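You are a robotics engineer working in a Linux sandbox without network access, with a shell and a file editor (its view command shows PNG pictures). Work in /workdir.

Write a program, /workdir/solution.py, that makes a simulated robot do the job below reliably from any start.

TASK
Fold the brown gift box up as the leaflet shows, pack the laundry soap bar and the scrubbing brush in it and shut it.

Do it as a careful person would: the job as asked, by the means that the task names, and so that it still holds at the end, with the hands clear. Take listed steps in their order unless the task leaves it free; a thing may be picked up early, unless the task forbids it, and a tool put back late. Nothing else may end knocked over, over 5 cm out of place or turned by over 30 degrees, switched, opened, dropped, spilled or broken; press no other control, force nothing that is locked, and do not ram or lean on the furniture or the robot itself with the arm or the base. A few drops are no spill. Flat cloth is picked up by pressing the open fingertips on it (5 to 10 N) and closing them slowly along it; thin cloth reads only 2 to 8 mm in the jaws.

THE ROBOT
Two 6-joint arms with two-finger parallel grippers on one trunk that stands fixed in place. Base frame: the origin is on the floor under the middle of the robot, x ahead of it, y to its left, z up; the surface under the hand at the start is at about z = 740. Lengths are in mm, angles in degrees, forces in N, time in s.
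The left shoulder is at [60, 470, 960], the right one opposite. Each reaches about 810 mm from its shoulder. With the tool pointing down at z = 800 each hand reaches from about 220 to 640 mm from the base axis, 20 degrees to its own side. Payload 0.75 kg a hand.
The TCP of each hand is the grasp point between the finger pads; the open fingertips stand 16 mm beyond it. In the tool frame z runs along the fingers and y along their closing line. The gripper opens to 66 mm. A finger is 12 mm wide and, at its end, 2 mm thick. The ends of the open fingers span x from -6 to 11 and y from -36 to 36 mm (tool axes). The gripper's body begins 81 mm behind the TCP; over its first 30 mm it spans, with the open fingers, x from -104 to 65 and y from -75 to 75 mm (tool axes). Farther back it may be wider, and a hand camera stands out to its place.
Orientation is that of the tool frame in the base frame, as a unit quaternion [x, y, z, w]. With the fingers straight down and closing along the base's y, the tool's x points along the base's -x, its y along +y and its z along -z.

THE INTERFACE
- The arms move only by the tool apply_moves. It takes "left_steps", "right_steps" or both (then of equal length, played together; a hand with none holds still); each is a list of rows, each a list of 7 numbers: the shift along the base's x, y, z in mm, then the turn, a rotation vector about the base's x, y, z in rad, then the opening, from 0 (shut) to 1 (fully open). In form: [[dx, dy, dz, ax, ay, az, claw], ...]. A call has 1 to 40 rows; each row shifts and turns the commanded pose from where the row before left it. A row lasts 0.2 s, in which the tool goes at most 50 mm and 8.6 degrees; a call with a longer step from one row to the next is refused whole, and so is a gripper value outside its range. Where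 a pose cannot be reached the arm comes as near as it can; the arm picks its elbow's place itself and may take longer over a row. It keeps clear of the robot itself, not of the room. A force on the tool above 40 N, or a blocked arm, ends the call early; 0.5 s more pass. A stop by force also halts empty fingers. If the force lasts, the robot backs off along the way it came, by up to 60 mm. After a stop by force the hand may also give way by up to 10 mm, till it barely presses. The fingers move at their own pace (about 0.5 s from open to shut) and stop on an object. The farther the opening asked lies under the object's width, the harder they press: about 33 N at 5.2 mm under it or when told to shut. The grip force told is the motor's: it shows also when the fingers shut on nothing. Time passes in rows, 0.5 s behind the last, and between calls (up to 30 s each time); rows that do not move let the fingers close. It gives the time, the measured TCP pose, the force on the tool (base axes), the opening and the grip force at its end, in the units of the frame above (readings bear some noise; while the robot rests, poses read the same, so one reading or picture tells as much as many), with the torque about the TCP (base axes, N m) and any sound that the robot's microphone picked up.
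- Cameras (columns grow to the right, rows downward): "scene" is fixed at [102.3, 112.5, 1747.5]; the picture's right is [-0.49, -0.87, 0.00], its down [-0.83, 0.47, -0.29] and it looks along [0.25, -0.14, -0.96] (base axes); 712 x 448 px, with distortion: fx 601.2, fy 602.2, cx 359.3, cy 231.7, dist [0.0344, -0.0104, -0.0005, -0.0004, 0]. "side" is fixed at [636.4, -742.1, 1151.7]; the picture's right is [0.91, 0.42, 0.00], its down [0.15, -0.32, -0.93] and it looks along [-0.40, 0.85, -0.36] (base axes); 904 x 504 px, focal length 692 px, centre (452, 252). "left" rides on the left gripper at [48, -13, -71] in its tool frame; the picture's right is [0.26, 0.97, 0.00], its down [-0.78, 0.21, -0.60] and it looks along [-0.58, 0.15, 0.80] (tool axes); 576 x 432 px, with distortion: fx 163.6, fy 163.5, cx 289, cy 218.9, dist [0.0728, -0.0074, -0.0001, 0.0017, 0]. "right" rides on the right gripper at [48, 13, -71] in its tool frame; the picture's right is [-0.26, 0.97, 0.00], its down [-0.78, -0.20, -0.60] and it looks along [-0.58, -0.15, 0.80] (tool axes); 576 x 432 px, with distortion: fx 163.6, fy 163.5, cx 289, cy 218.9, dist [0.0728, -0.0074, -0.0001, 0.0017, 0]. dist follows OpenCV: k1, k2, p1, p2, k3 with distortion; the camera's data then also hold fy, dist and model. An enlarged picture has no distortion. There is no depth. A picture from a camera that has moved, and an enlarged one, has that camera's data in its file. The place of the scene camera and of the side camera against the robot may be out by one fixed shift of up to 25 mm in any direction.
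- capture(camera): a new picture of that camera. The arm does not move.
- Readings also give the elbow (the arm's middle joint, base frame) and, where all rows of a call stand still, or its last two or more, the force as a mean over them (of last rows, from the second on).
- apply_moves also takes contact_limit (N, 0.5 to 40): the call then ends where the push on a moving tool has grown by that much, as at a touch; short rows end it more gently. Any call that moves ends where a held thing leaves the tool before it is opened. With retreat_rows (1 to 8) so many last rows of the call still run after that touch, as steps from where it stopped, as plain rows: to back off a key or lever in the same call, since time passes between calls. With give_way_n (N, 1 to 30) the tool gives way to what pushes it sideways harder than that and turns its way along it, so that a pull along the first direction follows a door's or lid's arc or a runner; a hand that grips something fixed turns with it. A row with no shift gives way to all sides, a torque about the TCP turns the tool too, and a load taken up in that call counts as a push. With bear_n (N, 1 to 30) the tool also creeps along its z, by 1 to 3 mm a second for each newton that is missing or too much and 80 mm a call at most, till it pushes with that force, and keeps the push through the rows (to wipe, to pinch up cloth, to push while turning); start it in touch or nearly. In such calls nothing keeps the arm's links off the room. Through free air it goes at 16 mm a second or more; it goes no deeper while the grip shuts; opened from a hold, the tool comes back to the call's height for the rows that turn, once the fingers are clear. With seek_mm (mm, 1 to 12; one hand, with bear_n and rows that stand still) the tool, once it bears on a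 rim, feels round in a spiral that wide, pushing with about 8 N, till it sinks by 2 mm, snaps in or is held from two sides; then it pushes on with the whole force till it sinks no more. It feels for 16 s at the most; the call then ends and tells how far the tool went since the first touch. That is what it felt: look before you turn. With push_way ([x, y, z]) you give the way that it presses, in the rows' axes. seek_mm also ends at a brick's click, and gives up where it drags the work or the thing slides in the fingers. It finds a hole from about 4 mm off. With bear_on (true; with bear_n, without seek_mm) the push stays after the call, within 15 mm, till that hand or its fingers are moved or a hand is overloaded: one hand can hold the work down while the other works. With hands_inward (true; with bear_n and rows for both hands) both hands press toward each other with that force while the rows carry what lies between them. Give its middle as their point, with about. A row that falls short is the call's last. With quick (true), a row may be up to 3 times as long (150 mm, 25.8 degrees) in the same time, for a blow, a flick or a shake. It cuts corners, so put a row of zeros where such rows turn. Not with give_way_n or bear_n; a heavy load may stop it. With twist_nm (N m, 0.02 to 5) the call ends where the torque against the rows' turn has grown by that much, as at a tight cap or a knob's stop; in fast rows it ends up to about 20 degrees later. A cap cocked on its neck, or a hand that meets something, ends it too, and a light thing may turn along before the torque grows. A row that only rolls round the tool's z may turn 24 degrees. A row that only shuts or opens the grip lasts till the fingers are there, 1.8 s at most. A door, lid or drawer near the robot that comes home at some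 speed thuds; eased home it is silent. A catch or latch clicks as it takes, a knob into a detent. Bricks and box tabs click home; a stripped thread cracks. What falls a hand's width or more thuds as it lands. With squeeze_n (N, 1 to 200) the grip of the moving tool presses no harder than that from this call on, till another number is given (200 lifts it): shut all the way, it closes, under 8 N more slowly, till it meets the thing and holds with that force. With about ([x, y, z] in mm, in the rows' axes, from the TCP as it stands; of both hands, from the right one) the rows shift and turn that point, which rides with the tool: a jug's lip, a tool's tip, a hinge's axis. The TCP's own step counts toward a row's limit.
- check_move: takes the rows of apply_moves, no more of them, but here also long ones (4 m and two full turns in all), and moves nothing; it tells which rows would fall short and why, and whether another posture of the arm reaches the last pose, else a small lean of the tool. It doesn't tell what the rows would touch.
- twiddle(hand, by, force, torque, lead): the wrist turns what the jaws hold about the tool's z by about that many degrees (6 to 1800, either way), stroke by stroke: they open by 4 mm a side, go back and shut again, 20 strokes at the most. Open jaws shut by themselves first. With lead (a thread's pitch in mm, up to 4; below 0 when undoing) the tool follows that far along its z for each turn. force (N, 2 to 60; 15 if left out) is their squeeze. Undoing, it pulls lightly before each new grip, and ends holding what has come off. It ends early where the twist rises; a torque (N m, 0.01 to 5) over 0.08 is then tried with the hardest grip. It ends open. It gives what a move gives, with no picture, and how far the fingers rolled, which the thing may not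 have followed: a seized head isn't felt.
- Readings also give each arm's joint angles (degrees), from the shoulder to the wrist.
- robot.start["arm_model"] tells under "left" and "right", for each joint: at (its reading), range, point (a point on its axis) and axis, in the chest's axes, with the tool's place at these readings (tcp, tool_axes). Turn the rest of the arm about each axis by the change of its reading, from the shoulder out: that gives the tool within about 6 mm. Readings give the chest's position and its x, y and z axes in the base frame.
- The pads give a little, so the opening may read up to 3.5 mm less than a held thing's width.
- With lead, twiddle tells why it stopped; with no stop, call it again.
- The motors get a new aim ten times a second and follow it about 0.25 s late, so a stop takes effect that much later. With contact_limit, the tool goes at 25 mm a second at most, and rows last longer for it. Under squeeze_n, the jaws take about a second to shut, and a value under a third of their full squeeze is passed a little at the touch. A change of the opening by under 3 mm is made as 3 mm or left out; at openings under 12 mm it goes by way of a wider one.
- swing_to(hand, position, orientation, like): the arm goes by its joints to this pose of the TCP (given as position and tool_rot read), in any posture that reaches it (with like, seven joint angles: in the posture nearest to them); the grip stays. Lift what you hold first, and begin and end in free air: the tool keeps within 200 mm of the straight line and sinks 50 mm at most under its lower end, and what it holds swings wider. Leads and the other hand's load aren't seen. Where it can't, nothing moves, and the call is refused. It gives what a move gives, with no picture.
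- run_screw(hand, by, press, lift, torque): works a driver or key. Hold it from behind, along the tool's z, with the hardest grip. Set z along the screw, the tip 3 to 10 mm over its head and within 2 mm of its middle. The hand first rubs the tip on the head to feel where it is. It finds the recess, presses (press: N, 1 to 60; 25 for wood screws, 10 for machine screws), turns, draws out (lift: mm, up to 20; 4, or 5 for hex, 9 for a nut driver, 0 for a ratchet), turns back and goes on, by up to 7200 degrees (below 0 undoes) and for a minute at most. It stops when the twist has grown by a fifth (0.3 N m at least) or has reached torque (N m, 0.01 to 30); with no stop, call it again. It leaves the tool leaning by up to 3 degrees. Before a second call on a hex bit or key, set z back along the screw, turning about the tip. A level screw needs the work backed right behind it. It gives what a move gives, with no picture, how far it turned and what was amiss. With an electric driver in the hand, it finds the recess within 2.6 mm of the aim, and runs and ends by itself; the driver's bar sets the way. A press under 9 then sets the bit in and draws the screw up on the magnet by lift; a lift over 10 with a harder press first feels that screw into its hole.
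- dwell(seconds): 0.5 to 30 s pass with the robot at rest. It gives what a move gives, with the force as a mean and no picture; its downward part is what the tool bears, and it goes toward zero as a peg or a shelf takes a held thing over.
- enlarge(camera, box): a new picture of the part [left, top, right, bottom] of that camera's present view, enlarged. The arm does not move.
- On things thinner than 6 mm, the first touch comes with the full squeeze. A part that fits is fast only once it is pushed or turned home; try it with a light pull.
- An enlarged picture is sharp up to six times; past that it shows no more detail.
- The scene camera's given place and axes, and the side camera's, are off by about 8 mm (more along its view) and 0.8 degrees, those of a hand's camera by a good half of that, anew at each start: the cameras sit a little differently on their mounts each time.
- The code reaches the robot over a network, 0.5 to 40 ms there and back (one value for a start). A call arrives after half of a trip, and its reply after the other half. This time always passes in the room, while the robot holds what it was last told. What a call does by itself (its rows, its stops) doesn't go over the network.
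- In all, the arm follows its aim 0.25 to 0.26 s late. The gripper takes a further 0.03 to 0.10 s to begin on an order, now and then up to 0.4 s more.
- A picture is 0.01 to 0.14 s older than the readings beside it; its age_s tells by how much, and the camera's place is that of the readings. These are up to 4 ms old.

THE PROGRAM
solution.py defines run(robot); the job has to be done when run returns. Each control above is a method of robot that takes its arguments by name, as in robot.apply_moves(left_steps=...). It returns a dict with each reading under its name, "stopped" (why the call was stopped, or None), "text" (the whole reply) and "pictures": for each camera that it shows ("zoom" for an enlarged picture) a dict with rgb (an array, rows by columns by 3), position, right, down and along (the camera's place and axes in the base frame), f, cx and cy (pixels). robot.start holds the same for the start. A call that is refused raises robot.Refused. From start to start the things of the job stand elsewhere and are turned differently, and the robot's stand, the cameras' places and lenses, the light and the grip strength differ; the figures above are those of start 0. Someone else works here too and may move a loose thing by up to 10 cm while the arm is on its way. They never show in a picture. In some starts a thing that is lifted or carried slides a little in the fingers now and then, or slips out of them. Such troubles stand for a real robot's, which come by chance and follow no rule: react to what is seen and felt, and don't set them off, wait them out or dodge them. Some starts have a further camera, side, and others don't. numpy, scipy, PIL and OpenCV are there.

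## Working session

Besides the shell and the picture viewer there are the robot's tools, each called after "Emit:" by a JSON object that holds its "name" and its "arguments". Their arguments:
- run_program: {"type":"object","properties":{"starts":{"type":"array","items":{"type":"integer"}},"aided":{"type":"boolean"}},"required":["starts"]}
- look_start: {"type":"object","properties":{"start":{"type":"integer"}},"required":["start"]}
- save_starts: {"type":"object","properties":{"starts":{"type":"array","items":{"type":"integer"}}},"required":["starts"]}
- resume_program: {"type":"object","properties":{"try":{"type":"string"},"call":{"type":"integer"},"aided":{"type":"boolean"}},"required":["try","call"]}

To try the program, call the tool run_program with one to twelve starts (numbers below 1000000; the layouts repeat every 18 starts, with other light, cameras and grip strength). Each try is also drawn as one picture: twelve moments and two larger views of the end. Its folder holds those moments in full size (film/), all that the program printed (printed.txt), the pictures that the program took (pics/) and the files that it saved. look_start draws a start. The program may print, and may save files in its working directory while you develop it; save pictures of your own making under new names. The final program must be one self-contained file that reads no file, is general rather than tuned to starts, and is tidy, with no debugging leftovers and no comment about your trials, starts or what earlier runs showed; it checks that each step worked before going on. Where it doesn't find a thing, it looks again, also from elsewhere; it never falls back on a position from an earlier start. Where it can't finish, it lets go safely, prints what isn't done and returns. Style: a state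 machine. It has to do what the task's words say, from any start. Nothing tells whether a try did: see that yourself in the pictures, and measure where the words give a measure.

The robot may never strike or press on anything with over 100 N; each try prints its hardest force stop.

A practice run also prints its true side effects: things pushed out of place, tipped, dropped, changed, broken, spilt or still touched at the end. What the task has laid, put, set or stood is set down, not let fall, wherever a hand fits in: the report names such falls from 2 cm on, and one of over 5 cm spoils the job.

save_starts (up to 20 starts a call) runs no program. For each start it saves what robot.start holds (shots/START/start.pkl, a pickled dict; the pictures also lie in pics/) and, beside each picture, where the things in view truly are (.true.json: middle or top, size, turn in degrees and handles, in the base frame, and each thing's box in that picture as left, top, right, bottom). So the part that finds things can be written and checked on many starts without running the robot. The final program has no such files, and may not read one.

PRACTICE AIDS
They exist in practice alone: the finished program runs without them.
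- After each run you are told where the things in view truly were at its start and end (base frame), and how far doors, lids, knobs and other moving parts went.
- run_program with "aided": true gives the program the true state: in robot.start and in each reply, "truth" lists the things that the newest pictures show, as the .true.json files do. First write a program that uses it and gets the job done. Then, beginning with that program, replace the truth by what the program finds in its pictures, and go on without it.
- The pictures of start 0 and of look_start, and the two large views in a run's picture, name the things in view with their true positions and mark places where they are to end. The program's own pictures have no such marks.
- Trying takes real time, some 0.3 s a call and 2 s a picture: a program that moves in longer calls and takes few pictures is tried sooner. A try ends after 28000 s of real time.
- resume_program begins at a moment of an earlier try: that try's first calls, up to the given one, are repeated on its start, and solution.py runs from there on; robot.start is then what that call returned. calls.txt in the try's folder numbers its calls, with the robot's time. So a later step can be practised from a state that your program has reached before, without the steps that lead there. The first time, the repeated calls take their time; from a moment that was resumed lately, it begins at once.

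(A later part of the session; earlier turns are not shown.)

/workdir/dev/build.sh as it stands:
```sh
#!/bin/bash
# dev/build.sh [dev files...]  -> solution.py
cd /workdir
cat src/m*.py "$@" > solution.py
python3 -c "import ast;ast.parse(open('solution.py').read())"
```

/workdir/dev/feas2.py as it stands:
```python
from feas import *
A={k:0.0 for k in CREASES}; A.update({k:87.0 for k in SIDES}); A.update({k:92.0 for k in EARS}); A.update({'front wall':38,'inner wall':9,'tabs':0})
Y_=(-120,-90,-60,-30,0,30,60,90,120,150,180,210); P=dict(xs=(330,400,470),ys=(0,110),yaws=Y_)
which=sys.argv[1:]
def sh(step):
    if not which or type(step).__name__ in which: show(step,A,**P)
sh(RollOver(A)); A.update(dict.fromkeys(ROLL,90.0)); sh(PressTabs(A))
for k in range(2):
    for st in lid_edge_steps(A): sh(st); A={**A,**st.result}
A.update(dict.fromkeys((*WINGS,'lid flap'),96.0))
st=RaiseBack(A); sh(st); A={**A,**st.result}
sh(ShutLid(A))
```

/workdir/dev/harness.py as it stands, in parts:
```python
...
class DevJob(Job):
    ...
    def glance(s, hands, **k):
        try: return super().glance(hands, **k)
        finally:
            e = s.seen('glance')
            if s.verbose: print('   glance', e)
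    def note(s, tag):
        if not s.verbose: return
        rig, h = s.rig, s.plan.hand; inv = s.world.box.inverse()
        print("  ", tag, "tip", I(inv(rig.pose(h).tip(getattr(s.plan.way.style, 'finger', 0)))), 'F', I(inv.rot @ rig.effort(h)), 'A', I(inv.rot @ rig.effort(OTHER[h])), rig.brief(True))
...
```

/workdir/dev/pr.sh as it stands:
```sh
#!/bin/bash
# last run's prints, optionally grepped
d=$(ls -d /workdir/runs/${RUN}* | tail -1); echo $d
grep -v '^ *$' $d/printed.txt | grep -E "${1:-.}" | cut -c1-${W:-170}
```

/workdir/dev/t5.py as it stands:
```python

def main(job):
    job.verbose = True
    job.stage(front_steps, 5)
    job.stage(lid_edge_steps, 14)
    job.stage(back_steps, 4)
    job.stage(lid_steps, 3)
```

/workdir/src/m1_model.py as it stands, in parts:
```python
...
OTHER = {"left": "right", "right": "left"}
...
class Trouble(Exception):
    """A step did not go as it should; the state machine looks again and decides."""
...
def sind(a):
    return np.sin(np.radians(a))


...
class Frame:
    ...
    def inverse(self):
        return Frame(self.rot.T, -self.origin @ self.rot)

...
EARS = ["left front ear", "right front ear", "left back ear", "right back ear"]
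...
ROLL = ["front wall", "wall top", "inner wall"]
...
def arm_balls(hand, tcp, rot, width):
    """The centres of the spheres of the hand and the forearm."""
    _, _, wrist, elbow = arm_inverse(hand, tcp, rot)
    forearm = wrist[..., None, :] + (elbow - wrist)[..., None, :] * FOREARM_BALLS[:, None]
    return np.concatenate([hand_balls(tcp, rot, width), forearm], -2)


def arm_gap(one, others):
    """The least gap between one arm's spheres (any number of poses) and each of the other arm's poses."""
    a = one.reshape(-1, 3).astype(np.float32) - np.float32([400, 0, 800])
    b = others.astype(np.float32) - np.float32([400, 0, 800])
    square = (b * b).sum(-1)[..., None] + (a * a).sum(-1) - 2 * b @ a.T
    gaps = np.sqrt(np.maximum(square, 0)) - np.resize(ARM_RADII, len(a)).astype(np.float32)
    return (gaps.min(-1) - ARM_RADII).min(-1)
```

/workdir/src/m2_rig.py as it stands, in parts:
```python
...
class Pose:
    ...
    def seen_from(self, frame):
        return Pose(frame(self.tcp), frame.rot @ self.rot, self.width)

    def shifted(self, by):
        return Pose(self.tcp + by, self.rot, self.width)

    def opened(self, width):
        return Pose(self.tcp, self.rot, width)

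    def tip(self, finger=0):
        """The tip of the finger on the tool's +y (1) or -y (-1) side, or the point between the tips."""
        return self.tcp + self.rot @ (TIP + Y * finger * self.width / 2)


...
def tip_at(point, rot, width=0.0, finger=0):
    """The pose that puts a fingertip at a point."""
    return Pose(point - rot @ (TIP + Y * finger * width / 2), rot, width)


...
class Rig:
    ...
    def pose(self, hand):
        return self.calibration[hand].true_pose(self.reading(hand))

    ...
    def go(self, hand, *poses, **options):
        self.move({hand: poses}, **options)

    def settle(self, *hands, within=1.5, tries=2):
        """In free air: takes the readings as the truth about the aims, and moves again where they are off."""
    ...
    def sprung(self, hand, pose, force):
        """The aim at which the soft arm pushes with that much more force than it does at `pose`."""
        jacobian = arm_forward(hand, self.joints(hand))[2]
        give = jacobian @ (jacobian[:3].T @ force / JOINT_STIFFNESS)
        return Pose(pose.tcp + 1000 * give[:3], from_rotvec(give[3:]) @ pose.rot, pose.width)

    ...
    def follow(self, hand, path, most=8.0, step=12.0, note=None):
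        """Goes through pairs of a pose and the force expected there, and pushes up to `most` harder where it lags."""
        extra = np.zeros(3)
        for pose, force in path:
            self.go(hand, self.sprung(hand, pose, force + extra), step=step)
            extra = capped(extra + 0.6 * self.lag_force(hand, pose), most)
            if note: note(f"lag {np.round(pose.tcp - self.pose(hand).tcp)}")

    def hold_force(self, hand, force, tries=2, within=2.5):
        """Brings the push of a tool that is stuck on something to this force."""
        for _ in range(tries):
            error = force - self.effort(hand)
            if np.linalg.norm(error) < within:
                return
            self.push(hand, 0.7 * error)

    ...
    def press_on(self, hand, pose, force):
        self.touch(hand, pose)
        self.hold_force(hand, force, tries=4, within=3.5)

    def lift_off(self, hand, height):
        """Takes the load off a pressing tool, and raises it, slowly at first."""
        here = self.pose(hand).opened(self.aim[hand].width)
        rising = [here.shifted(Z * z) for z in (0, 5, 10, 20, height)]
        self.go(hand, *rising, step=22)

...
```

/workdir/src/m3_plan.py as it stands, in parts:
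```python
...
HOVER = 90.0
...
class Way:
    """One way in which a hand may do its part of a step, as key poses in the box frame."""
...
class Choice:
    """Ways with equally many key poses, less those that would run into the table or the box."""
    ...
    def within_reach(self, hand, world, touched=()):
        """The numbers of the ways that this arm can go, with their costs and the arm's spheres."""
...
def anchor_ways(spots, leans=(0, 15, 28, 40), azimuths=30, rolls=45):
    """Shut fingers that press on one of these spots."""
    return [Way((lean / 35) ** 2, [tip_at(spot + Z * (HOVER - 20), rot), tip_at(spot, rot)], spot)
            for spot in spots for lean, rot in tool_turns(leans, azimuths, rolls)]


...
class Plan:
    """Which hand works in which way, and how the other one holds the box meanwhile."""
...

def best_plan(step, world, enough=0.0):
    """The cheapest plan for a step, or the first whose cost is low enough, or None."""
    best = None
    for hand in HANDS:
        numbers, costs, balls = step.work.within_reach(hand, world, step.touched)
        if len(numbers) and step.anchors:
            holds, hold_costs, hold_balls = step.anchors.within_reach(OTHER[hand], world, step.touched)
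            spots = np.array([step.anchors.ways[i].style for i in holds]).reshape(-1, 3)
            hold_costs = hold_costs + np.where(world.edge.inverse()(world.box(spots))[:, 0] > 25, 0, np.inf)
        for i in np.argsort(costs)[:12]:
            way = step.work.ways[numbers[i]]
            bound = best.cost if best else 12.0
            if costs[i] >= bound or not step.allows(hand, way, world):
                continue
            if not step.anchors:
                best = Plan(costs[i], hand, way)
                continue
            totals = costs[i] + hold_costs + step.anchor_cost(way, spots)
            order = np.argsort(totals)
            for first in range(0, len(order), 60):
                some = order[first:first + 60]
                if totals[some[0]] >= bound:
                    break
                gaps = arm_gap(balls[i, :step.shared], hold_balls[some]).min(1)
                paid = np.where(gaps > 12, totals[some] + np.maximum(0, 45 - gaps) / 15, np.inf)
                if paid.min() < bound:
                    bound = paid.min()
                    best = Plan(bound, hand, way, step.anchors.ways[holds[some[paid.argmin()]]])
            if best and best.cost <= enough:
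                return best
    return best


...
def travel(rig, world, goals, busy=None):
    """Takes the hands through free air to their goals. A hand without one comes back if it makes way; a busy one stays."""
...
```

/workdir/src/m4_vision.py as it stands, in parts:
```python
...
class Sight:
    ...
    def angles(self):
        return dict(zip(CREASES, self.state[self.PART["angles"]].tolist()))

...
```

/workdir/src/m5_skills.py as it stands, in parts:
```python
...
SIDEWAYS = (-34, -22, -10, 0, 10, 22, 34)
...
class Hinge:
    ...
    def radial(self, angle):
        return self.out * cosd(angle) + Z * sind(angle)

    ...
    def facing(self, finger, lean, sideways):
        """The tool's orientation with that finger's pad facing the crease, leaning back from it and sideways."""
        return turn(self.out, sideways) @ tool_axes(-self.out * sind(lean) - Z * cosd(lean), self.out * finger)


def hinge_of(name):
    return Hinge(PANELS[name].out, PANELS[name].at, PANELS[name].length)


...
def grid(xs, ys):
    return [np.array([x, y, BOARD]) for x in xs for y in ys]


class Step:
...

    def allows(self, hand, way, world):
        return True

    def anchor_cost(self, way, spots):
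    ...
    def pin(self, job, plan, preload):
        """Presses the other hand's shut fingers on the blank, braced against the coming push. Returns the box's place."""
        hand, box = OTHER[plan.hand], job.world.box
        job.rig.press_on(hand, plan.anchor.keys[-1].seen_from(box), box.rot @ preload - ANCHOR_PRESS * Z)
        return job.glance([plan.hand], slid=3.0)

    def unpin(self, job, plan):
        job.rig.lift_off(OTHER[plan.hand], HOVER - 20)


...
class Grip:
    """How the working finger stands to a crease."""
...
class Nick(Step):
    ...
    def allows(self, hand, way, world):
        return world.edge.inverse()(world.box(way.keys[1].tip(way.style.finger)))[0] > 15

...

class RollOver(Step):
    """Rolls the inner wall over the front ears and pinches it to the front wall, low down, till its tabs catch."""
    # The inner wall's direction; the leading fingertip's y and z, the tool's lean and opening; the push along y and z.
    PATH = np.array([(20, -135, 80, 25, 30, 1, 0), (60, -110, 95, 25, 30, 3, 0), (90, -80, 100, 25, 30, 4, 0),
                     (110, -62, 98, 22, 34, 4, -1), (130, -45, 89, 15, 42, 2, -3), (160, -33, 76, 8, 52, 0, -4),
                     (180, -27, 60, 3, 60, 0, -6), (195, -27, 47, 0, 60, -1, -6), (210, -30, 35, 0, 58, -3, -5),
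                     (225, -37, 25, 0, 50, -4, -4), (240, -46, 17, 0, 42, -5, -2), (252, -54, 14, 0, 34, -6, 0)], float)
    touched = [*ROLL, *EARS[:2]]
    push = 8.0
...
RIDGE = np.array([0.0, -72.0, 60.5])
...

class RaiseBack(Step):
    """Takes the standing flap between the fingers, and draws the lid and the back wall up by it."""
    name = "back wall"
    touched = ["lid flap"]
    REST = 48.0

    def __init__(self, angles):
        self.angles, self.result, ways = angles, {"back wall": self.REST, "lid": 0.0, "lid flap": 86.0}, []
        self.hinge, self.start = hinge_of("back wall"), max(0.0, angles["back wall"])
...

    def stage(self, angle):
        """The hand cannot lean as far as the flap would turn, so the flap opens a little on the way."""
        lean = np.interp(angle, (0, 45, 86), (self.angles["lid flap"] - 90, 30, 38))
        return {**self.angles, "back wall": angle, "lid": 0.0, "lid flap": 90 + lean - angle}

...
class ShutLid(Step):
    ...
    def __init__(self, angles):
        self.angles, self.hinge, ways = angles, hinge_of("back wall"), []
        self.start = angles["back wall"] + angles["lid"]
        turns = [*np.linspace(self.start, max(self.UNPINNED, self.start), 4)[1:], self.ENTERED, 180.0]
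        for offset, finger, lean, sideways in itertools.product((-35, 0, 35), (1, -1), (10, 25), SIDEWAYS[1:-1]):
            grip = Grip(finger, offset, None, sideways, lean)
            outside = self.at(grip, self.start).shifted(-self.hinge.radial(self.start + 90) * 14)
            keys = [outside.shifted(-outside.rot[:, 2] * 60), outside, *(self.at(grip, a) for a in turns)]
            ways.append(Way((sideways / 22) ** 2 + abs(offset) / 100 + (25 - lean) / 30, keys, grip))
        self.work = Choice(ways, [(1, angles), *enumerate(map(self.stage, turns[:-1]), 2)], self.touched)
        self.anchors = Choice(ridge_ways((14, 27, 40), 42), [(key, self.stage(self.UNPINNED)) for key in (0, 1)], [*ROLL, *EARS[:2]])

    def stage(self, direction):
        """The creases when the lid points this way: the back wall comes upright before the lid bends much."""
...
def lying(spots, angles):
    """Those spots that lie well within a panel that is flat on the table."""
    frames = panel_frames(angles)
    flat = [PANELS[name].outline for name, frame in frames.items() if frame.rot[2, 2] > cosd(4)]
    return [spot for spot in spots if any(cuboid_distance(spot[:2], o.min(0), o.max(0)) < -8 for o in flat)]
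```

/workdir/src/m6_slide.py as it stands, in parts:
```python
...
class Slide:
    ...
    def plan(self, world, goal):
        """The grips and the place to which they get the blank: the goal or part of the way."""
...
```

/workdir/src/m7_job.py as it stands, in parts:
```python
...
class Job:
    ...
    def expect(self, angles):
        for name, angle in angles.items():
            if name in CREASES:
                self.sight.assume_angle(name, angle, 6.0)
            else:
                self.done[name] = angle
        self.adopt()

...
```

```bash
cd /workdir && dev/pr.sh | head -150
```

```text
/workdir/runs/054_start15
   NOTE taken
== RollOver inner wall right cost 1.5 z -2,4,-9 tip -1,-194,51 anchor 0,120,3 -1,-2,-10
   glance err -4,-0,-0 
   glance err -6,-7,-0 
   lag [-1. -3. -0.] tip -2,-164,68 F 1,5,-1 A -3,-1,-24 t=518 #409 (378,40,-20) fw=53 wt=4.3 iw=12 ls=86? lfe=95 lbe=92 rs=86 rfe=93 rbe=98
   lag [-0. -1.  0.] tip -2,-106,87 F 2,7,-1 A -4,-2,-25 t=520 #410 (378,40,-20^3) fw=84 bw=2.5
   lag [0. 1. 0.] tip -2,-94,85 F 2,8,-2 A -2,-2,-23 t=520 #411 (378,40,-20^3) fw=91 wt=9 iw=16 rfe=94
   lag [1. 4. 5.] tip -1,-89,74 F 2,10,-3 A -3,-2,-22 t=521 #412 (378,40,-20^2) wt=36 iw=22 bw=1.6 lfe=99 rfe=98
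   lag [-0.  4.  4.] tip -0,-88,66 F 2,9,-2 A -4,-1,-23 t=522 #413 (378,40,-20) wt=58 iw=22 bw=-0.0 lfe=100 rfe=99
   lag [-1.  2.  1.] tip 1,-88,56 F 2,11,-7 A -3,-1,-23 t=523 #414 (378,40,-20) wt=68 iw=29
   lag [-1.  1.  1.] tip 1,-87,46 F 0,8,-6 A -4,-1,-24 t=524 #415 (378,40,-20) wt=59 iw=54 lfe=97 rfe=97
   lag [-0.  2.  3.] tip 1,-89,32 F -0,-2,-5 A -3,-3,-24 t=525 #416 (378,40,-20) wt=71 iw=60 ls=87 lfe=94 rs=87 rfe=94
   lag [-0.  1.  2.] tip 0,-88,23 F -2,-2,-5 A -2,-2,-24 t=526 #417 (378,40,-20) fw=88 wt=80 iw=62 ls=88 lfe=89 rs=88 rfe=89
   lag [1. 1. 2.] tip -0,-89,16 F -3,-11,2 A -3,-2,-24 t=527 #418 (378,40,-20) wt=87 iw=68 ls=89 rs=89
   lag [1. 0. 1.] tip -0,-89,13 F -3,-11,2 A -3,-2,-24 t=528 #419 (378,40,-20) wt=89 iw=74
   pinch 16.0 tip -1,-81,13 F 2,0,-3 A -2,-2,-23 t=530 #421 (377,38,-20) wt=74 iw=98 ls=88 rs=88
   pinch 8.6 tip -1,-80,13 F -1,-1,-6 A -3,-2,-23 t=531 #422 (377,38,-20) fw=90 wt=70 iw=110
   down tip -1,-80,13 F -1,-4,-6 A -2,-2,-22 t=531 #423 (377,38,-20) 
   down tip -1,-80,13 F 4,7,-3 A -2,-2,-24 t=532 #424 (377,38,-20) 
   down tip -1,-80,12 F -1,-2,-8 A -4,-2,-24 t=533 #425 (377,38,-20) 
   eased tip -2,-86,9 F -1,-3,-1 A -2,-1,-21 t=534 #426 (377,38,-20) wt=69 iw=110
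   done t=542 #432 (377,37,-20) fw=51 wt=46 iw=61 ls=86 lfe=89 lbe=91 rs=86 rfe=89 rbe=97 | err -3,-2,-0 wt+6 iw-7 lfe+5 rfe+3
== RollOver inner wall right cost 1.0 z 0,4,-9 tip 0,-114,78 anchor 0,120,3 -1,-2,-10
   glance err -4,-2,-0 wt+6 iw-7 lfe+5 rfe+3
   glance err -7,-4,-0 wt+6 iw-8 lfe+5 rfe+3
   lag [ 2. -1.  3.] tip -2,-122,62 F 1,5,-0 A -1,-2,-20 t=556 #441 (379,35,-20) 
   lag [0. 2. 4.] tip 1,-103,59 F 1,8,-2 A -2,-3,-18 t=557 #442 (379,35,-20) fw=60 wt=49 iw=64 rfe=89
   lag [-1. -0. -5.] tip 1,-87,61 F 2,10,-14 A -3,-2,-18 t=558 #443 (379,35,-20) fw=67 wt=60 iw=54 ls=88 lfe=108 rs=88 rfe=109
   lag [ -2.  -3. -14.] tip 1,-84,61 F 3,11,-23 A -3,-2,-18 t=559 #444 (379,35,-20) fw=69 wt=75 iw=38 ls=90 lfe=113 rs=90 rfe=115
   TROUBLE stopped in row 2 (right hand): the force on the tool passed its limit at 48 N (the reading t=560 #445 (379,35,-20) fw=72 wt=70 iw=43 ls=92 lfe=115 rs=92
   done t=568 #450 (380,37,-20) fw=51 wt=47 iw=53 ls=87 lfe=96 lbe=91 rs=86 rfe=93 rbe=97 | err -4,-2,-0 
== RollOver inner wall right cost 0.9 z 0,4,-9 tip 0,-114,78 anchor 0,100,3 -1,-2,-10
   glance err -4,-2,-0 
   glance err -7,-4,-0 
   lag [ 2. -1.  2.] tip -2,-122,63 F 2,5,0 A 1,-3,-22 t=580 #460 (382,35,-20) 
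   lag [0. 2. 4.] tip 1,-103,60 F 2,6,-0 A 1,-2,-20 t=582 #461 (382,35,-20) fw=59 wt=50 iw=63
   lag [-1.  2. -4.] tip 1,-88,61 F 2,10,-12 A 0,-2,-18 t=582 #462 (382,35,-20) fw=66 wt=60 iw=54 ls=89 lfe=109 rs=89 rfe=109
   lag [ -3.  -3. -14.] tip 1,-84,60 F 2,11,-23 A -0,-2,-19 t=583 #463 (382,35,-20) fw=69 wt=74 iw=39 ls=91 lfe=115 rs=91 rfe=116
   TROUBLE stopped in row 2 (right hand): the force on the tool passed its limit at 48 N (the reading t=584 #464 (382,35,-20) fw=70 wt=68 iw=46
   done t=591 #469 (382,36,-20) fw=51 wt=47 iw=54 ls=87 lfe=96 lbe=91 rs=86 rfe=93 rbe=97 | err -3,-2,-0 iw-3
== RollOver inner wall right cost 0.9 z 0,4,-9 tip 0,-114,78 anchor 0,100,3 -1,-2,-10
   glance err -4,-2,-1 iw-3
   glance err -6,-3,-0 
   lag [ 2. -1.  3.] tip -2,-122,62 F 1,5,-1 A 2,-2,-20 t=604 #479 (385,33,-20) 
   lag [0. 3. 4.] tip 1,-103,59 F 2,7,-3 A 2,-2,-20 t=605 #480 (385,33,-20) fw=60 wt=50 iw=63
   lag [-4.  0. -6.] tip 4,-86,62 F 2,10,-13 A -1,-2,-20 t=606 #481 (385,33,-20) fw=75 wt=58 iw=50 lfe=98 rs=87 rfe=105
   lag [ -6.  -1. -14.] tip 6,-84,61 F 1,10,-24 A -1,-2,-20 t=607 #482 (385,33,-20) fw=76 wt=71 iw=35 lfe=101 rfe=101
   TROUBLE stopped in row 2 (right hand): the force on the tool passed its limit at 49 N (the reading t=608 #483 (385,33,-20) fw=79 wt=81 iw=25 ls=90 lfe=104 rs=90 rfe=10
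   done t=614 #488 (389,42,-20) fw=51 wt=48 iw=31 ls=87 lfe=96 lbe=91 rs=86 rfe=93 rbe=97 | err -4,-2,-0 wt-7 iw+11
== RollOver inner wall right cost 1.4 z 0,4,-9 tip 0,-130,81 anchor 0,120,3 0,0,-10
   glance err -4,-2,-0 wt-7 iw+11
   glance err -7,-4,-0 wt-8 iw+10
   lag [-0. -5. -2.] tip -1,-125,74 F 1,4,-1 A 1,-3,-21 t=628 #500 (389,42,-20) 
   lag [2. 2. 4.] tip -1,-112,65 F 0,6,-1 A 1,-3,-22 t=629 #501 (389,42,-20) fw=55 wt=53 iw=45
   lag [0. 5. 5.] tip 1,-90,64 F 1,7,-1 A 1,-3,-21 t=630 #502 (389,42,-20) fw=62
   lag [-1.  1. -3.] tip 1,-88,60 F 2,9,-10 A -0,-3,-21 t=631 #503 (389,42,-20) fw=61 wt=66 iw=47 rfe=95
   lag [ -2.  -3. -12.] tip 1,-84,59 F 3,11,-21 A -1,-3,-21 t=632 #504 (389,42,-20) fw=64 wt=79 iw=34 ls=90 lfe=102 rs=90 rfe=102
   TROUBLE stopped in row 2 (right hand): the force on the tool passed its limit at 47 N (the reading t=633 #505 (389,42,-20) fw=65 wt=78 iw=36 lfe=102
   done t=640 #510 (391,47,-20) fw=51 wt=49 iw=41 ls=87 lfe=96 lbe=91 rs=86 rfe=93 rbe=97 | err -4,-2,-0 wt-22 iw+23
Traceback (most recent call last):
  File "solution.py", line 2129, in run
    try: main(job)
         ~~~~^^^^^
  File "solution.py", line 2140, in main
    job.stage(front_steps, 5)
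    ~~~~~~~~~^^^^^^^^^^^^^^^^
  File "solution.py", line 2121, in stage
    raise Trouble('too many steps')
<run_path>.Trouble: too many steps
END t=640 #510 (391,47,-20) fw=51 wt=49 iw=41 ls=87 lfe=96 lbe=91 rs=86 rfe=93 rbe=97
```

```bash
cd /workdir && cat dev/lg.py; RUN=052 dev/pr.sh | head -60; RUN=053 dev/pr.sh | head -60; cat dev/t2.py dev/t3.py dev/t4.py
```

```text
# usage: lg.py RUN first last : tips and efforts in the (true) box frame
from vt import *
d=sorted(glob.glob('/workdir/runs/'+sys.argv[1]+'*'))[-1]; log=pickle.load(open(d+'/log.pkl','rb')); m=pickle.load(open(d+'/marks.pkl','rb'))
I=lambda v:','.join(f'{x:.0f}' for x in v); S=Sight(); T={}; box=None; old={}
n0=len(open(d+'/calls.txt').readlines())-len(log)+1
Ls=pickle.load(open(d+'/shots.pkl','rb'))
for n,(aim,r) in enumerate(log,n0):
    for t in r.get('truth') or []: T[t['name'].replace('brown gift box ','')]=t
    if int(sys.argv[2])<=n<=int(sys.argv[3]) and 'left_position' in r:
        b=T['brown gift box']; L=[L for L in Ls if L['calls']<n][-1]; S.state=L['after']; tb=L['truth']['brown gift box']; tinv=on_table([*tb['centre'][:2],tb['yaw']]).inverse(); inv=S.box.inverse(); line=f'{n} '
        for h in (sys.argv[4:] or HANDS):
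            p=S.calibration(h).true_pose(pose_of(r,h)); tips=I(inv(p.tip())) if p.width<3 else I(inv(p.tip(1)))+' '+I(inv(p.tip(-1))); line+=f"{h[0]} {tips} aim {I(inv.rot@(aim[h][0]-p.tcp))} F {I(-inv.rot@r[h+'_force'])} | "
        a={k:T[k]['now'] for k in CREASES if k in T}
        print(line,I(tinv(b['centre'])[:2]),int(b['yaw']-tb['yaw']),*[f"{''.join(w[0] for w in k.split())}={v:.0f}" for k,v in a.items() if abs(v-old.get(k,0))>.6]); old=a
/workdir/runs/052_start15
   NOTE taken
== RollOver inner wall right cost 3.4
   lag [-0. -1.  1.] tip -25,-149,87 F 2,6,-3 fw=46.9 wt=3.8 iw=11.6 ls=86.4 lfe=95.2 w=29.6 t=516 #408 (378,40,-20) fw
   lag [1. 1. 0.] tip -26,-81,100 F 1,6,-0 fw=83.9 wt=4.5 iw=11.8 ls=86.4 lfe=95.2 w=29.6 t=518 #409 (378,40,-20^1) 
   lag [1. 1. 2.] tip -26,-63,96 F 2,7,-2 fw=90.6 wt=10.9 iw=17.6 ls=86.4 lfe=95.2 w=33.1 t=519 #410 (378,40,-20) fw
   lag [2. 3. 5.] tip -25,-49,83 F 2,10,-4 fw=90.7 wt=36.3 iw=22.6 ls=86.4 lfe=96.4 w=41.3 t=520 #411 (378,40,-20) fw
   lag [1. 5. 6.] tip -25,-38,70 F 3,9,-3 fw=90.7 wt=61.0 iw=22.5 ls=86.3 lfe=97.1 w=51.9 t=521 #412 (378,40,-20) fw
   lag [-0.  2.  2.] tip -24,-30,58 F 2,9,-7 fw=90.7 wt=69.9 iw=29.0 ls=86.4 lfe=96.8 w=59.3 t=522 #413 (378,40,-20) fw
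   lag [-1.  1.  1.] tip -24,-27,46 F 2,8,-5 fw=90.6 wt=66.8 iw=47.7 ls=86.8 lfe=95.5 w=59.7 t=522 #414 (378,40,-20) fw
   lag [1. 3. 7.] tip -24,-33,28 F 2,4,-4 fw=89.7 wt=76.7 iw=58.6 ls=87.9 lfe=92.2 w=56.9 t=524 #415 (378,40,-20) fw
   lag [1. 2. 3.] tip -25,-39,22 F -1,-2,-5 fw=88.0 wt=83.8 iw=60.4 ls=88.8 lfe=89.5 w=50.3 t=525 #416 (378,40,-20) fw
   lag [2. 3. 5.] tip -25,-48,12 F -3,-10,4 fw=88.8 wt=91.1 iw=66.1 ls=89.2 lfe=89.7 w=42.9 t=525 #417 (378,40,-20) fw
   lag [1. 1. 4.] tip -26,-53,9 F -2,-15,4 fw=89.0 wt=91.4 iw=71.1 ls=89.3 lfe=89.9 w=35.5 t=527 #418 (378,40,-20) fw
   pinched tip -26,-63,9 F 2,10,-6 fw=89.7 wt=77.3 iw=91.2 ls=88.5 lfe=90.2 w=19.5 t=528 #419 (376,37,-20) fw
   hold (-6, 5) tip -25,-73,10 F 0,1,-2 fw=90.2 wt=69.9 iw=110.2 ls=88.4 lfe=89.8 w=8.6 t=529 #420 (377,37,-20) fw
   hold (-6, 6) tip -25,-74,10 F 2,0,-1 fw=90.1 wt=70.2 iw=109.9 ls=88.4 lfe=89.7 w=8.6 t=529 #421 (377,37,-20) fw
   hold (-10, 6) tip -25,-74,10 F -2,-14,1 fw=90.0 wt=70.4 iw=109.7 ls=88.4 lfe=89.6 w=8.6 t=530 #422 (377,37,-20) fw
   hold (-10, 6) tip -26,-74,11 F 2,-3,3 fw=90.0 wt=70.4 iw=109.7 ls=88.4 lfe=89.6 w=8.6 t=531 #423 (376,37,-20) fw
   hold (-3, -8) tip -26,-74,10 F 0,-6,0 fw=90.0 wt=70.8 iw=109.3 ls=88.4 lfe=89.6 w=8.6 t=532 #424 (376,37,-20) fw
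   hold (-3, -10) tip -26,-74,10 F 2,-0,-5 fw=90.0 wt=71.1 iw=109.0 ls=88.4 lfe=89.6 w=8.6 t=532 #425 (376,36,-20) fw
   hold (-3, 0) tip -26,-74,10 F -1,-5,-4 fw=90.0 wt=71.2 iw=109.0 ls=88.4 lfe=89.6 w=8.6 t=533 #426 (376,36,-20) fw
   eased tip -26,-73,7 F 2,9,-4 fw=89.8 wt=72.0 iw=107.0 ls=88.4 lfe=89.6 w=16.0 t=534 #428 (376,36,-20) fw
   open tip -26,-62,7 F 1,5,-5 fw=89.8 wt=72.0 iw=107.0 ls=88.4 lfe=89.6 w=39.4 t=535 #429 (376,37,-20) fw
END t=535 #429 (376,37,-20) fw=90 wt=72 iw=107 ls=88 lfe=90 lbe=91 rs=88 rfe=90 rbe=97
/workdir/runs/053_start15
   up tip -26,-75,82 F -0,-2,4 fw=89.8 wt=72.0 iw=107.0 ls=88.4 lfe=89.6 t=537 #430 (376,37,-20) fw
   NOTE heard: click, click
   touch tip -15,-67,60 F -1,-2,-9 fw=89.6 wt=80.7 iw=98.4 ls=88.8 lfe=89.6 t=543 #436 (376,37,-20) fw
   press 14 tip -15,-67,60 F 1,4,-15 fw=89.6 wt=80.7 iw=98.4 ls=88.8 lfe=89.6 t=544 #437 (376,37,-20) fw
   press 20 tip -15,-67,59 F 1,1,-18 fw=89.6 wt=81.1 iw=98.1 ls=88.8 lfe=89.6 t=544 #438 (376,37,-20) fw
   press 26 tip -15,-67,59 F 0,-1,-22 fw=89.5 wt=82.1 iw=97.1 ls=88.8 lfe=89.6 t=545 #439 (376,37,-20) fw
   press 30 tip -15,-67,59 F 0,3,-28 fw=89.5 wt=84.6 iw=94.7 ls=88.9 lfe=89.6 t=546 #440 (376,37,-20) fw
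   rocked tip -15,-67,58 F -0,1,-27 fw=89.5 wt=90.5 iw=88.8 ls=89.2 lfe=89.6 t=548 #443 (376,37,-20) fw
   rocked tip -15,-67,58 F 2,2,-28 fw=89.5 wt=91.2 iw=88.1 ls=89.3 lfe=89.6 t=550 #446 (376,37,-20) fw
   rocked tip -15,-67,57 F 0,1,-29 fw=89.5 wt=92.2 iw=87.1 ls=89.4 lfe=89.7 t=553 #449 (376,37,-20) fw
   rocked tip -15,-67,57 F -0,1,-28 fw=89.5 wt=93.5 iw=85.8 ls=89.6 lfe=89.6 t=555 #452 (376,37,-20) fw
   rocked x tip -15,-67,57 F -2,-3,-30 fw=89.5 wt=94.2 iw=85.1 ls=89.7 lfe=89.6 t=557 #455 (376,37,-20) fw
   rocked x tip -15,-67,57 F -1,-2,-27 fw=89.5 wt=94.8 iw=84.4 ls=89.8 lfe=89.6 t=560 #458 (376,37,-20) fw
   off tip -14,-66,81 F 0,-1,4 fw=89.5 wt=94.8 iw=84.4 ls=89.8 lfe=89.6 t=562 #459 (376,37,-20) fw
END t=562 #460 (376,37,-20) fw=90 wt=95 iw=84 ls=90 lfe=90 lbe=91 rs=90 rfe=90 rbe=97

def fine(job):
    T = job.rig.T
    return ' '.join(f"{SHORT[k]}={T[k]['now']}" for k in (*ROLL, 'left side', 'left front ear')) + f" w={job.rig.pose(job.plan.hand).width:.1f}"

def perform(self, job, plan):
    rig, hand, other, grip = job.rig, plan.hand, OTHER[plan.hand], plan.way.style
    box = self.pin(job, plan, -Y * 4)
    note = lambda tag: print('  ', tag, 'tip', I(box.inverse()(rig.pose(hand).tip(-grip.finger))), 'F', I(box.rot.T @ rig.effort(hand)), fine(job), rig.brief()[:26])
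    at = lambda y, z, lean, w: tip_at(np.array([grip.offset, y, z], float), self.hinge.facing(grip.finger, lean, grip.lean), w, -grip.finger).seen_from(box)
    go = lambda path, most=6: rig.follow(hand, [(at(*k[:4]), box.rot @ (0, *k[4:])) for k in path], most=most, note=note)
    rig.go(hand, plan.way.keys[1].seen_from(box), step=25)
    rig.settle(hand, within=3, tries=1)
    go([(-150, 88, 25, 30, 3, 0), (-80, 100, 25, 30, 4, 0), (-62, 98, 22, 34, 5, -2), (-45, 89, 15, 42, 3, -5), (-33, 76, 8, 52, 0, -6), (-27, 60, 3, 60, 0, -7),
        (-26, 47, 0, 60, -1, -7), (-29, 35, 0, 58, -3, -7), (-36, 25, 0, 50, -4, -6), (-45, 17, 0, 42, -5, -5), (-53, 13, 0, 34, -6, -4)]); job.mark()
    rig.go(hand, rig.sprung(hand, at(-58, 13, 0, 20), box.rot @ (0, -3, 0)).opened(0), step=12); note('pinched')
    for f in ((-6, 5), (-6, 6), (-10, 6), (-10, 6), (-3, -8), (-3, -10), (-3, 0)):
        rig.hold_force(hand, box.rot @ (0, *f), tries=1, within=0); note(f'hold {f}')
    rig.zoom('side', box([0, -50, 30]), 150)
    here = rig.pose(hand)
    rig.go(hand, here.opened(here.width + 8), here.opened(here.width + 8)); note('eased')
    rig.go(hand, here.opened(40), here.opened(40)); note('open'); job.mark()
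    raise SystemExit
RollOver.perform = perform

def main(job):
    job.verbose = False
    try: job.fold(front_steps)
    except SystemExit: pass

def fine(job):
    T = job.rig.T
    return ' '.join(f"{SHORT[k]}={T[k]['now']}" for k in (*ROLL, 'left side', 'left front ear'))

def main(job):
    rig, hand, box = job.rig, 'right', job.world.box
    note = lambda tag: print('  ', tag, 'tip', I(box.inverse()(rig.pose(hand).tip())), 'F', I(box.rot.T @ rig.effort(hand)), fine(job), rig.brief()[:26])
    here = rig.pose(hand)
    mid = box([-25, -73, 8])
    rig.go(hand, tip_at(mid, here.rot, 44), tip_at(mid + Z * 80, here.rot, 44), step=15); note('up')
    rot = turn(Z, -45) @ here.rot
    ridge = box([-15, -72, 61.5])
    rig.go(hand, tip_at(ridge + Z * 25, rot, 0)); rig.settle(hand)
    rig.touch(hand, tip_at(ridge, rot, 0)); note('touch')
    for f in (14, 20, 26, 30):
        rig.hold_force(hand, -Z * f, tries=1, within=0); note(f'press {f}')
    for k in range(4):
        for d in ((0, -6, 0), (0, 12, 0), (0, -6, 0)):
            rig.push(hand, box.rot @ d)
        note('rocked')
    for k in range(2):
        for d in ((-6, 0, 0), (12, 0, 0), (-6, 0, 0)):
            rig.push(hand, box.rot @ d)
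        note('rocked x')
    p = rig.pose(hand).opened(0)
    rig.go(hand, p, p.shifted(Z * 25), step=8); note('off'); job.mark()
    rig.zoom('side', box([0, -50, 30]), 150)

def main(job):
    rig = job.rig; h = 'right'; B = job.world.box; inv = B.inverse(); w = job.world
    for k in HANDS: rig.aim[k] = rig.aim[k].opened(0)
    def note(tag): print(tag, 'w', rig.pose(h).width, 'L tip', inv(rig.pose('left').tip()), 'FL', I(inv.rot @ rig.effort('left')), 'FR', I(inv.rot @ rig.effort(h)), rig.brief(True), [round(rig.true_angles()[k], 1) for k in ROLL])
    rig.go(h, *[rig.aim[h].opened(22)] * 3, stuck=True); rig.go(h, rig.aim[h].shifted(B.rot @ (55, -3, 6)), step=12); rig.go(h, *[rig.aim[h].opened(0)] * 5, stuck=True); note('moved')
    mine = arm_balls(h, rig.pose(h).tcp, rig.pose(h).rot, 9); best = None
    for lean, rot in tool_turns((35, 42, 48), 10, 10):
        edges = np.vstack([FINGER_EDGES, FINGER_EDGES * (1, -1, 1)]) @ rot.T
        slope = (edges[:, 2] / np.maximum(edges[:, 1], 1e-3)).min()
        if slope > 0.62: continue
        e = edges[np.argmin(edges[:, 2] / np.maximum(edges[:, 1], 1e-3))]
        p = tip_at(np.array([-62, -71, 64]) - unit(e) * 16, rot).seen_from(B); q, st, _, _ = arm_inverse('left', p.tcp, p.rot)
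        if st > 580 or (q < LOW_JOINTS).any() or (q > HIGH_JOINTS).any(): continue
        b = arm_balls('left', p.tcp, p.rot, 0)
        room = min((box_distance(inv(b), w.angles) - ARM_RADII)[FINGER_COUNT:].min(), (w.distance(b) - ARM_RADII).min(), arm_gap(mine, b[None])[0] - 5)
        if best is None or room > best[0]: best = (room, p, slope, lean, q)
    room, p, slope, lean, q = best; print(room, slope, lean, q, inv.rot @ p.rot[:, 2])
    here = rig.pose('left').opened(0); rig.aim['left'] = rig.sprung('left', here, rig.effort('left')); rig.sent['left'] = rig.command('left')
    rig.go('left', here, here.shifted(Z * 110), step=15); rig.settle('left', tries=0)
    start = posture('left', rig.aim['left']); back = p.shifted(Z * 30 - p.rot[:, 2] * 40)
    gap = lambda poses: min(arm_gap(mine, arm_balls('left', x.tcp, x.rot, 0)[None])[0] for x in poses)
    for via in (back, back.shifted(np.array([-30, 60, 40])), back.shifted(np.array([-30, 120, 60]))):
        way = joint_line('left', start, posture('left', via), 20) + joint_line('left', posture('left', via), posture('left', back), 6); print('gap', gap(way))
        if gap(way) > 25: break
    rig.go('left', *way, p.shifted(Z * 22), step=20); rig.settle('left'); note('hover')
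    rig.touch('left', p.shifted(Z * 4)); note('touch'); rig.zoom('side', B([-20, -70, 40]), 110)
    for f in (8, 13, 18, 23, 28, 32):
        rig.hold_force('left', -Z * f, tries=1, within=0); note(f)
    rig.zoom('side', B([-20, -70, 40]), 110)
    for wd in (12, 15, 0): rig.go(h, *[rig.aim[h].opened(wd)] * 3, stuck=True); note(f'grip {wd}')
    here = rig.pose('left').opened(0); rig.go('left', here, here.shifted(Z * 25), step=10); note('off')
    for wd in (16, 25, 40): rig.go(h, *[rig.aim[h].opened(wd)] * 3, stuck=True); note(f'open {wd}')
```

```bash
cd /workdir
python3 - <<'EOF'
import re
p='src/m5_skills.py'; s=open(p).read()
a=s.index('class RollOver(Step):'); b=s.index('class RaiseBack(Step):')
new='''RIDGE = np.array([0.0, -71.0, 61.0])
FRONT = [*ROLL, *EARS[:2]]


def ridge_ways(leans, most_across):
    """Shut fingers that press on the top of the front wall, with their breadth across it."""
    ways = anchor_ways([RIDGE + X * x for x in (-72, -50, -25, 0, 25, 50, 72)], leans, 30, 30)
    return [way for way in ways if abs(way.keys[1].rot[1, 0]) > 0.55 and abs(way.keys[1].rot[1, 2]) < sind(most_across)]


class PressTabs(Step):
    """Presses the rolled wall down and rocks it a little, so that its tabs click into their slots."""
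    name = "tabs"
    touched = FRONT
    result = {"front wall": 90.0, "wall top": 90.0, "inner wall": 90.0, "tabs": 1}
    PRESS = 24.0

    def __init__(self, angles):
        self.work = Choice(ridge_ways((0, 14, 27, 38), 24), [(1, angles)], self.touched)

    def rock(self, job, hand):
        for push in (-5, 10, -10, 10, -5):
            job.rig.push(hand, job.world.box.rot @ Y * push)
        job.note("rocked")
        job.rig.lift_off(hand, HOVER - 20)

    def check(self, job):
        if "click" not in job.rig.heard:
            raise Trouble("the tabs did not click")

    def perform(self, job, plan):
        job.rig.press_on(plan.hand, plan.way.keys[1].seen_from(job.world.box), -self.PRESS * Z)
        self.rock(job, plan.hand)
        self.check(job)


class RollOver(Step):
    """Rolls the inner wall over the front ears and pinches it to the front wall, while the other hand presses it home."""
    # The leading fingertip's y and z, the tool's lean and opening, and the push along y and z.
    OVER = [(-135, 80, 25, 30, 1, 0), (-110, 95, 25, 30, 3, 0), (-80, 100, 25, 30, 4, 0), (-62, 98, 22, 34, 4, -1),
            (-45, 89, 15, 42, 2, -3), (-33, 76, 8, 52, 0, -4), (-27, 60, 3, 60, 0, -6)]
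    AGAIN = [(-76, 72, 32, 66, 0, 0), (-52, 79, 32, 66, 3, 0), (-34, 81, 30, 66, 4, 0), (-20, 77, 24, 66, 4, 0),
             (-17, 63, 12, 64, 3, -3)]
    DOWN = [(-27, 47, 0, 60, -1, -6), (-30, 35, 0, 58, -3, -5), (-37, 25, 0, 50, -4, -4), (-46, 17, 0, 42, -5, -2),
            (-54, 14, 0, 34, -6, 0)]
    name = "inner wall"
    touched = FRONT
    push = 8.0
    pinched = {"front wall": 90.0, "wall top": 70.0, "inner wall": 110.0}
    result = PressTabs.result

    def __init__(self, angles):
        self.hinge, rolled = hinge_of("front wall"), {**angles, **self.pinched}
        if angles["wall top"] + angles["inner wall"] > 70:
            self.path = np.array(self.AGAIN + self.DOWN, float)
        else:
            self.path = np.array(self.OVER + self.DOWN, float)
            leaning = self.hinge.length * (self.hinge.radial(min(angles["front wall"], 90)) - Z)
            self.path[:2, :2] += np.outer((1, 0.67), leaning[1:])
        ways = []
        for offset, finger, sideways in itertools.product((-52, -30, 30, 52), (1, -1), SIDEWAYS[1:-1]):
            grip = Grip(finger, offset, None, sideways)
            keys = [self.at(grip, *self.path[row, :4]) for row in (0, 2, -6, -3, -1)]
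            ways.append(Way((sideways / 26) ** 2, [keys[0].shifted(Z * 65), *keys], grip))
        self.work = Choice(ways, [(1, angles), (4, rolled), (5, rolled)], self.touched)
        spots = lying(grid((-55, -25, 0, 25, 55), (20, 45, 100, 120)), angles)
        self.anchors = Choice(anchor_ways(spots), [(1, {**angles, "front wall": 90.0}), (1, rolled)])
        self.tabs = PressTabs(rolled)

    def at(self, grip, y, z, lean, width):
        return tip_at(np.array([grip.offset, y, z]), self.hinge.facing(grip.finger, lean, grip.lean), width, -grip.finger)

    def anchor_cost(self, way, spots):
        return super().anchor_cost(way, spots) + 0.5 * (spots[:, 1] > 76)

    def presser(self, hand, way, world):
        """The cost and the way of the other hand's press on the ridge beside the pinch."""
        pinch = self.at(way.style, -68, 12, 0, 20).seen_from(world.box)
        mine = arm_balls(hand, pinch.tcp + np.outer((0, 70), Z), np.array([pinch.rot] * 2), np.array([20, 60]))
        numbers, costs, balls = self.tabs.work.within_reach(OTHER[hand], world)
        costs = np.append(costs + crowding(arm_gap(mine, balls).min(1)), np.inf)
        return costs.min(), self.tabs.work.ways[numbers[costs.argmin()]] if costs.min() < np.inf else None

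    def surcharge(self, hand, way, world):
        return self.presser(hand, way, world)[0] / 2

    def perform(self, job, plan):
        rig, hand, other, grip = job.rig, plan.hand, OTHER[plan.hand], plan.way.style
        press = self.presser(hand, plan.way, job.world)[1]
        box = self.pin(job, plan, -Y * 3)
        rig.go(hand, plan.way.keys[1].seen_from(box), step=25)
        rig.settle(hand, within=3, tries=1)
        path = [(self.at(grip, *row[:4]).seen_from(box), box.rot @ (0, *row[4:])) for row in self.path[1:]]
        rig.follow(hand, path, most=6, note=job.note)
        rig.go(hand, rig.sprung(hand, self.at(grip, -60, 14, 0, 18).seen_from(box), box.rot @ (0, -4, 2)).opened(0), step=12)
        for force in ((-7, 5), (-3, 2), (-11, 6), (-4, 2), (-13, 7)):
            rig.hold_force(hand, box.rot @ (0, *force), tries=1, within=0)
            job.note(f"pinch {rig.pose(hand).width:.1f}")
            if rig.pose(hand).width < 10:
                break
        rig.hold_force(hand, -4 * Z, tries=1)
        self.unpin(job, plan)
        job.expect(self.pinched)
        travel(rig, job.world, {other: press.keys[0].seen_from(box)}, busy=hand)
        rig.settle(other, within=3, tries=1)
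        box = job.glance([other], slid=3.0)
        rig.press_on(other, press.keys[1].seen_from(box), -self.tabs.PRESS * Z)
        job.note("pressed")
        here = rig.pose(hand)
        rig.go(hand, *[rig.aim[hand].opened(here.width + 5)] * 2, stuck=True)
        job.note("eased")
        rig.go(hand, here.opened(26))
        self.tabs.rock(job, other)
        wide = tip_at(here.tip(grip.finger) + box.rot @ (0, -9, 3), here.rot, 30 if "click" in rig.heard else 60, grip.finger)
        rig.go(hand, wide, wide.shifted(Z * 75), step=16)
        self.tabs.check(job)


'''
s=s[:a]+new+s[b:]
s=s.replace('''    def allows(self, hand, way, world):
        return True
''','''    def surcharge(self, hand, way, world):
        """What a way costs beyond its own poses."""
        return 0.0
''').replace('''    def allows(self, hand, way, world):
        return world.edge.inverse()(world.box(way.keys[1].tip(way.style.finger)))[0] > 15
''','''    def surcharge(self, hand, way, world):
        """The outer finger needs the table under it."""
        return 0.0 if world.edge.inverse()(world.box(way.keys[1].tip(way.style.finger)))[0] > 15 else np.inf
''').replace('[*ROLL, *EARS[:2]])\n\n    def stage','FRONT)\n\n    def stage')
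open(p,'w').write(s)
p='src/m3_plan.py'; s=open(p).read()
s=s.replace('''            if costs[i] >= bound or not step.allows(hand, way, world):
                continue
            if not step.anchors:
                best = Plan(costs[i], hand, way)
                continue
            totals = costs[i] + hold_costs + step.anchor_cost(way, spots)''','''            if costs[i] >= bound or (cost := costs[i] + step.surcharge(hand, way, world)) >= bound:
                continue
            if not step.anchors:
                best = Plan(cost, hand, way)
                continue
            totals = cost + hold_costs + step.anchor_cost(way, spots)''')
s=s.replace('''                gaps = arm_gap(balls[i, :step.shared], hold_balls[some]).min(1)
                paid = np.where(gaps > 12, totals[some] + np.maximum(0, 45 - gaps) / 15, np.inf)
''','''                paid = totals[some] + crowding(arm_gap(balls[i, :step.shared], hold_balls[some]).min(1))
''')
s=s.replace('''def best_plan(step''','''def crowding(gaps):
    """What it costs that the arms come this near to each other."""
    return np.where(gaps > 12, np.maximum(0, 45 - gaps) / 15, np.inf)


def best_plan(step''')
open(p,'w').write(s)
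EOF
cat dev/feas.py; dev/build.sh && cd dev && time timeout 500 python3 feas2.py RollOver
```

```text
import sys,time; sys.path.insert(0,'/workdir')
from solution import *
def show(step,angles,xs=(380,430,480),ys=(-60,30,120),yaws=(-60,-30,0,20,40,60,90)):
    t=time.time(); print(type(step).__name__,step.name,len(step.work.ways),step.anchors and len(step.anchors.ways))
    for x in xs:
        line=''
        for y in ys:
            for a in yaws:
                w=World(on_table([x,y,a]),on_table([150,0,0]),on_table([900,0,0]),{},angles)
                p=best_plan(step,w); line+=f'{p.cost:4.1f}{p.hand[0]}' if p else '  -  '
            line+='|'
        print(x,line)
    print(f'{time.time()-t:.1f}s')
if __name__=='__main__':
    A={k:0.0 for k in CREASES}
    A.update({'left side':12,'right side':12})
    show(fold_side('left side',A),A); A.update({'left side':85,'left front ear':-33,'left back ear':-33})
    show(fold_side('right side',A),A); A.update({'right side':85,'right front ear':-33,'right back ear':-33})
    for e in EARS:
        show(TuckEar(e,A),A); A={**A,e:87}
    show(Nick('inner wall',A,(-15,0,15)),A); A={**A,'inner wall':12}
    show(RaiseFront(A),A); A={**A,'front wall':45}
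    show(RollOver(A),A)
RollOver inner wall 34 2094
330   -    -    -   1.6r 1.7r 3.2r 3.9r  -   3.9l 3.2l 1.7l 1.6l|  -    -    -   2.4r 3.4r 2.8r  -    -   3.6l  -    -   2.1l|
400   -    -    -   1.5r 1.4r  -    -    -    -    -   1.4l 1.5l|  -    -    -    -   3.1r 3.2r  -    -    -    -    -   2.5l|
470  4.0l  -   4.0r 3.1r 3.8r  -    -    -    -    -   3.8l 3.1l| 6.6l  -    -    -    -    -    -    -    -    -    -   3.5l|
3.9s
real	0m10.101s
user	0m9.122s
sys	0m0.355s
```

```bash
cd /workdir && dev/build.sh dev/harness.py dev/saved.py dev/t5.py && echo ok
```

```text
ok
```

Emit:
{"name": "resume_program", "arguments": {"try": "051_start15", "call": 398, "aided": true}}

```text
start 15: the program ran to its end; ended at 1005 s after 467 calls; force stops 0; side effects: none; picture: runs/055_start15/film.png
truly, at the start (base frame, mm): brown gift box middle [398.0, 58.0, 741.0], turned 38.0 degrees; laundry soap bar middle [357.0, -330.0, 754.0], turned 12.0 degrees; brown gift box inside top [397.0, 60.0, 743.0], turned 38.0 degrees; scrubbing brush middle [336.0, -225.0, 755.0], turned 8.0 degrees; brown gift box back wall middle [333.0, 141.0, 741.0], turned to -0.0 degrees (shut 90.0, open 0.0); brown gift box left back ear middle [240.0, 65.0, 741.0], turned to 0.0 degrees (shut 90.0, open 0.0); brown gift box left side middle [303.0, -16.0, 741.0], turned to 0.0 degrees (shut 90.0, open 0.0); brown gift box lid middle [271.0, 220.0, 741.0], turned to -0.0 degrees (shut 90.0, open 0.0); brown gift box right back ear middle [429.0, 213.0, 741.0], turned to 0.0 degrees (shut 90.0, open 0.0); brown gift box right side middle [493.0, 133.0, 741.0], turned to -0.0 degrees (shut 90.0, open 0.0); brown gift box left lid wing middle [184.0, 156.0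, 741.0], turned to 0.0 degrees (shut 90.0, open 0.0); brown gift box left front ear middle [367.0, -96.0, 741.0], turned to -0.0 degrees (shut 90.0, open 0.0); brown gift box front wall middle [463.0, -24.0, 741.0], turned to -0.0 degrees (shut 90.0, open 0.0); brown gift box right lid wing middle [355.0, 290.0, 741.0], turned to 0.0 degrees (shut 90.0, open 0.0); brown gift box wall top middle [483.0, -50.0, 741.0], turned to -0.0 degrees (shut 90.0, open 0.0); brown gift box right front ear middle [556.0, 52.0, 741.0], turned to -0.0 degrees (shut 90.0, open 0.0)
truly, at the end (base frame, mm): brown gift box middle [372.0, -21.0, 742.0], turned -20.0 degrees; laundry soap bar middle [357.0, -330.0, 754.0], turned 12.0 degrees; brown gift box inside top [372.0, -20.0, 743.0], turned -20.0 degrees; scrubbing brush middle [336.0, -225.0, 755.0], turned 8.0 degrees; brown gift box wall top middle [347.0, -91.0, 799.0], turned to 90.4 degrees (shut 90.0, open 0.0); brown gift box left side middle [285.0, 10.0, 770.0], turned to 89.2 degrees (shut 90.0, open 0.0); brown gift box left back ear middle [340.0, 77.0, 771.0], turned to 72.4 degrees (shut 90.0, open 0.0); brown gift box left front ear middle [288.0, -69.0, 770.0], turned to 89.6 degrees (shut 90.0, open 0.0); brown gift box inner wall middle [348.0, -87.0, 770.0], turned to 88.9 degrees (shut 90.0, open 0.0); brown gift box front wall middle [346.0, -94.0, 770.0], turned to 89.5 degrees (shut 90.0, open 0.0); brown gift box right back ear middle [455.0, 23.0, 771.0], turned to 96.5 degrees (shut 90.0, open 0.0); brown gift box right side middle [458.0, -53.0, 770.0], turned to 89.2 degrees (shut 90.0, open 0.0); brown gift box right front ear middle [406.0, -112.0, 770.0], turned to 89.6 degrees (shut 90.0,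 open 0.0); brown gift box back wall middle [408.0, 78.0, 742.0], turned to -0.4 degrees (shut 90.0, open 0.0); brown gift box left lid wing middle [341.0, 212.0, 744.0], turned to 0.6 degrees (shut 90.0, open 0.0); brown gift box lid flap middle [473.0, 258.0, 759.0], turned to 30.2 degrees (shut 90.0, open 0.0)
truly, parts that move: brown gift box back wall turns from 90 (shut) to 0 (open) degrees: -0 at the start, -1.5 to 8.5 on the way, -0.4 at the end; brown gift box left back ear turns from 90 (shut) to 0 (open) degrees: 0 at the start, 0 to 91.5 on the way, 72.4 at the end; brown gift box left side turns from 90 (shut) to 0 (open) degrees: 0 at the start, 0 to 89.2 on the way, 89.2 at the end; brown gift box lid turns from 90 (shut) to 0 (open) degrees: -0 at the start, -0.3 to 16.3 on the way, 2.2 at the end; brown gift box right back ear turns from 90 (shut) to 0 (open) degrees: 0 at the start, 0 to 97.5 on the way, 96.5 at the end; brown gift box right side turns from 90 (shut) to 0 (open) degrees: -0 at the start, -0 to 89.2 on the way, 89.2 at the end; brown gift box left lid wing turns from 90 (shut) to 0 (open) degrees: 0 at the start, 0 to 0.7 on the way, 0.6 at the end; brown gift box left front ear turns from 90 (shut) to 0 (open) degrees: -0 at the start, -0 to 97.9 on the way, 89.6 at the end
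```

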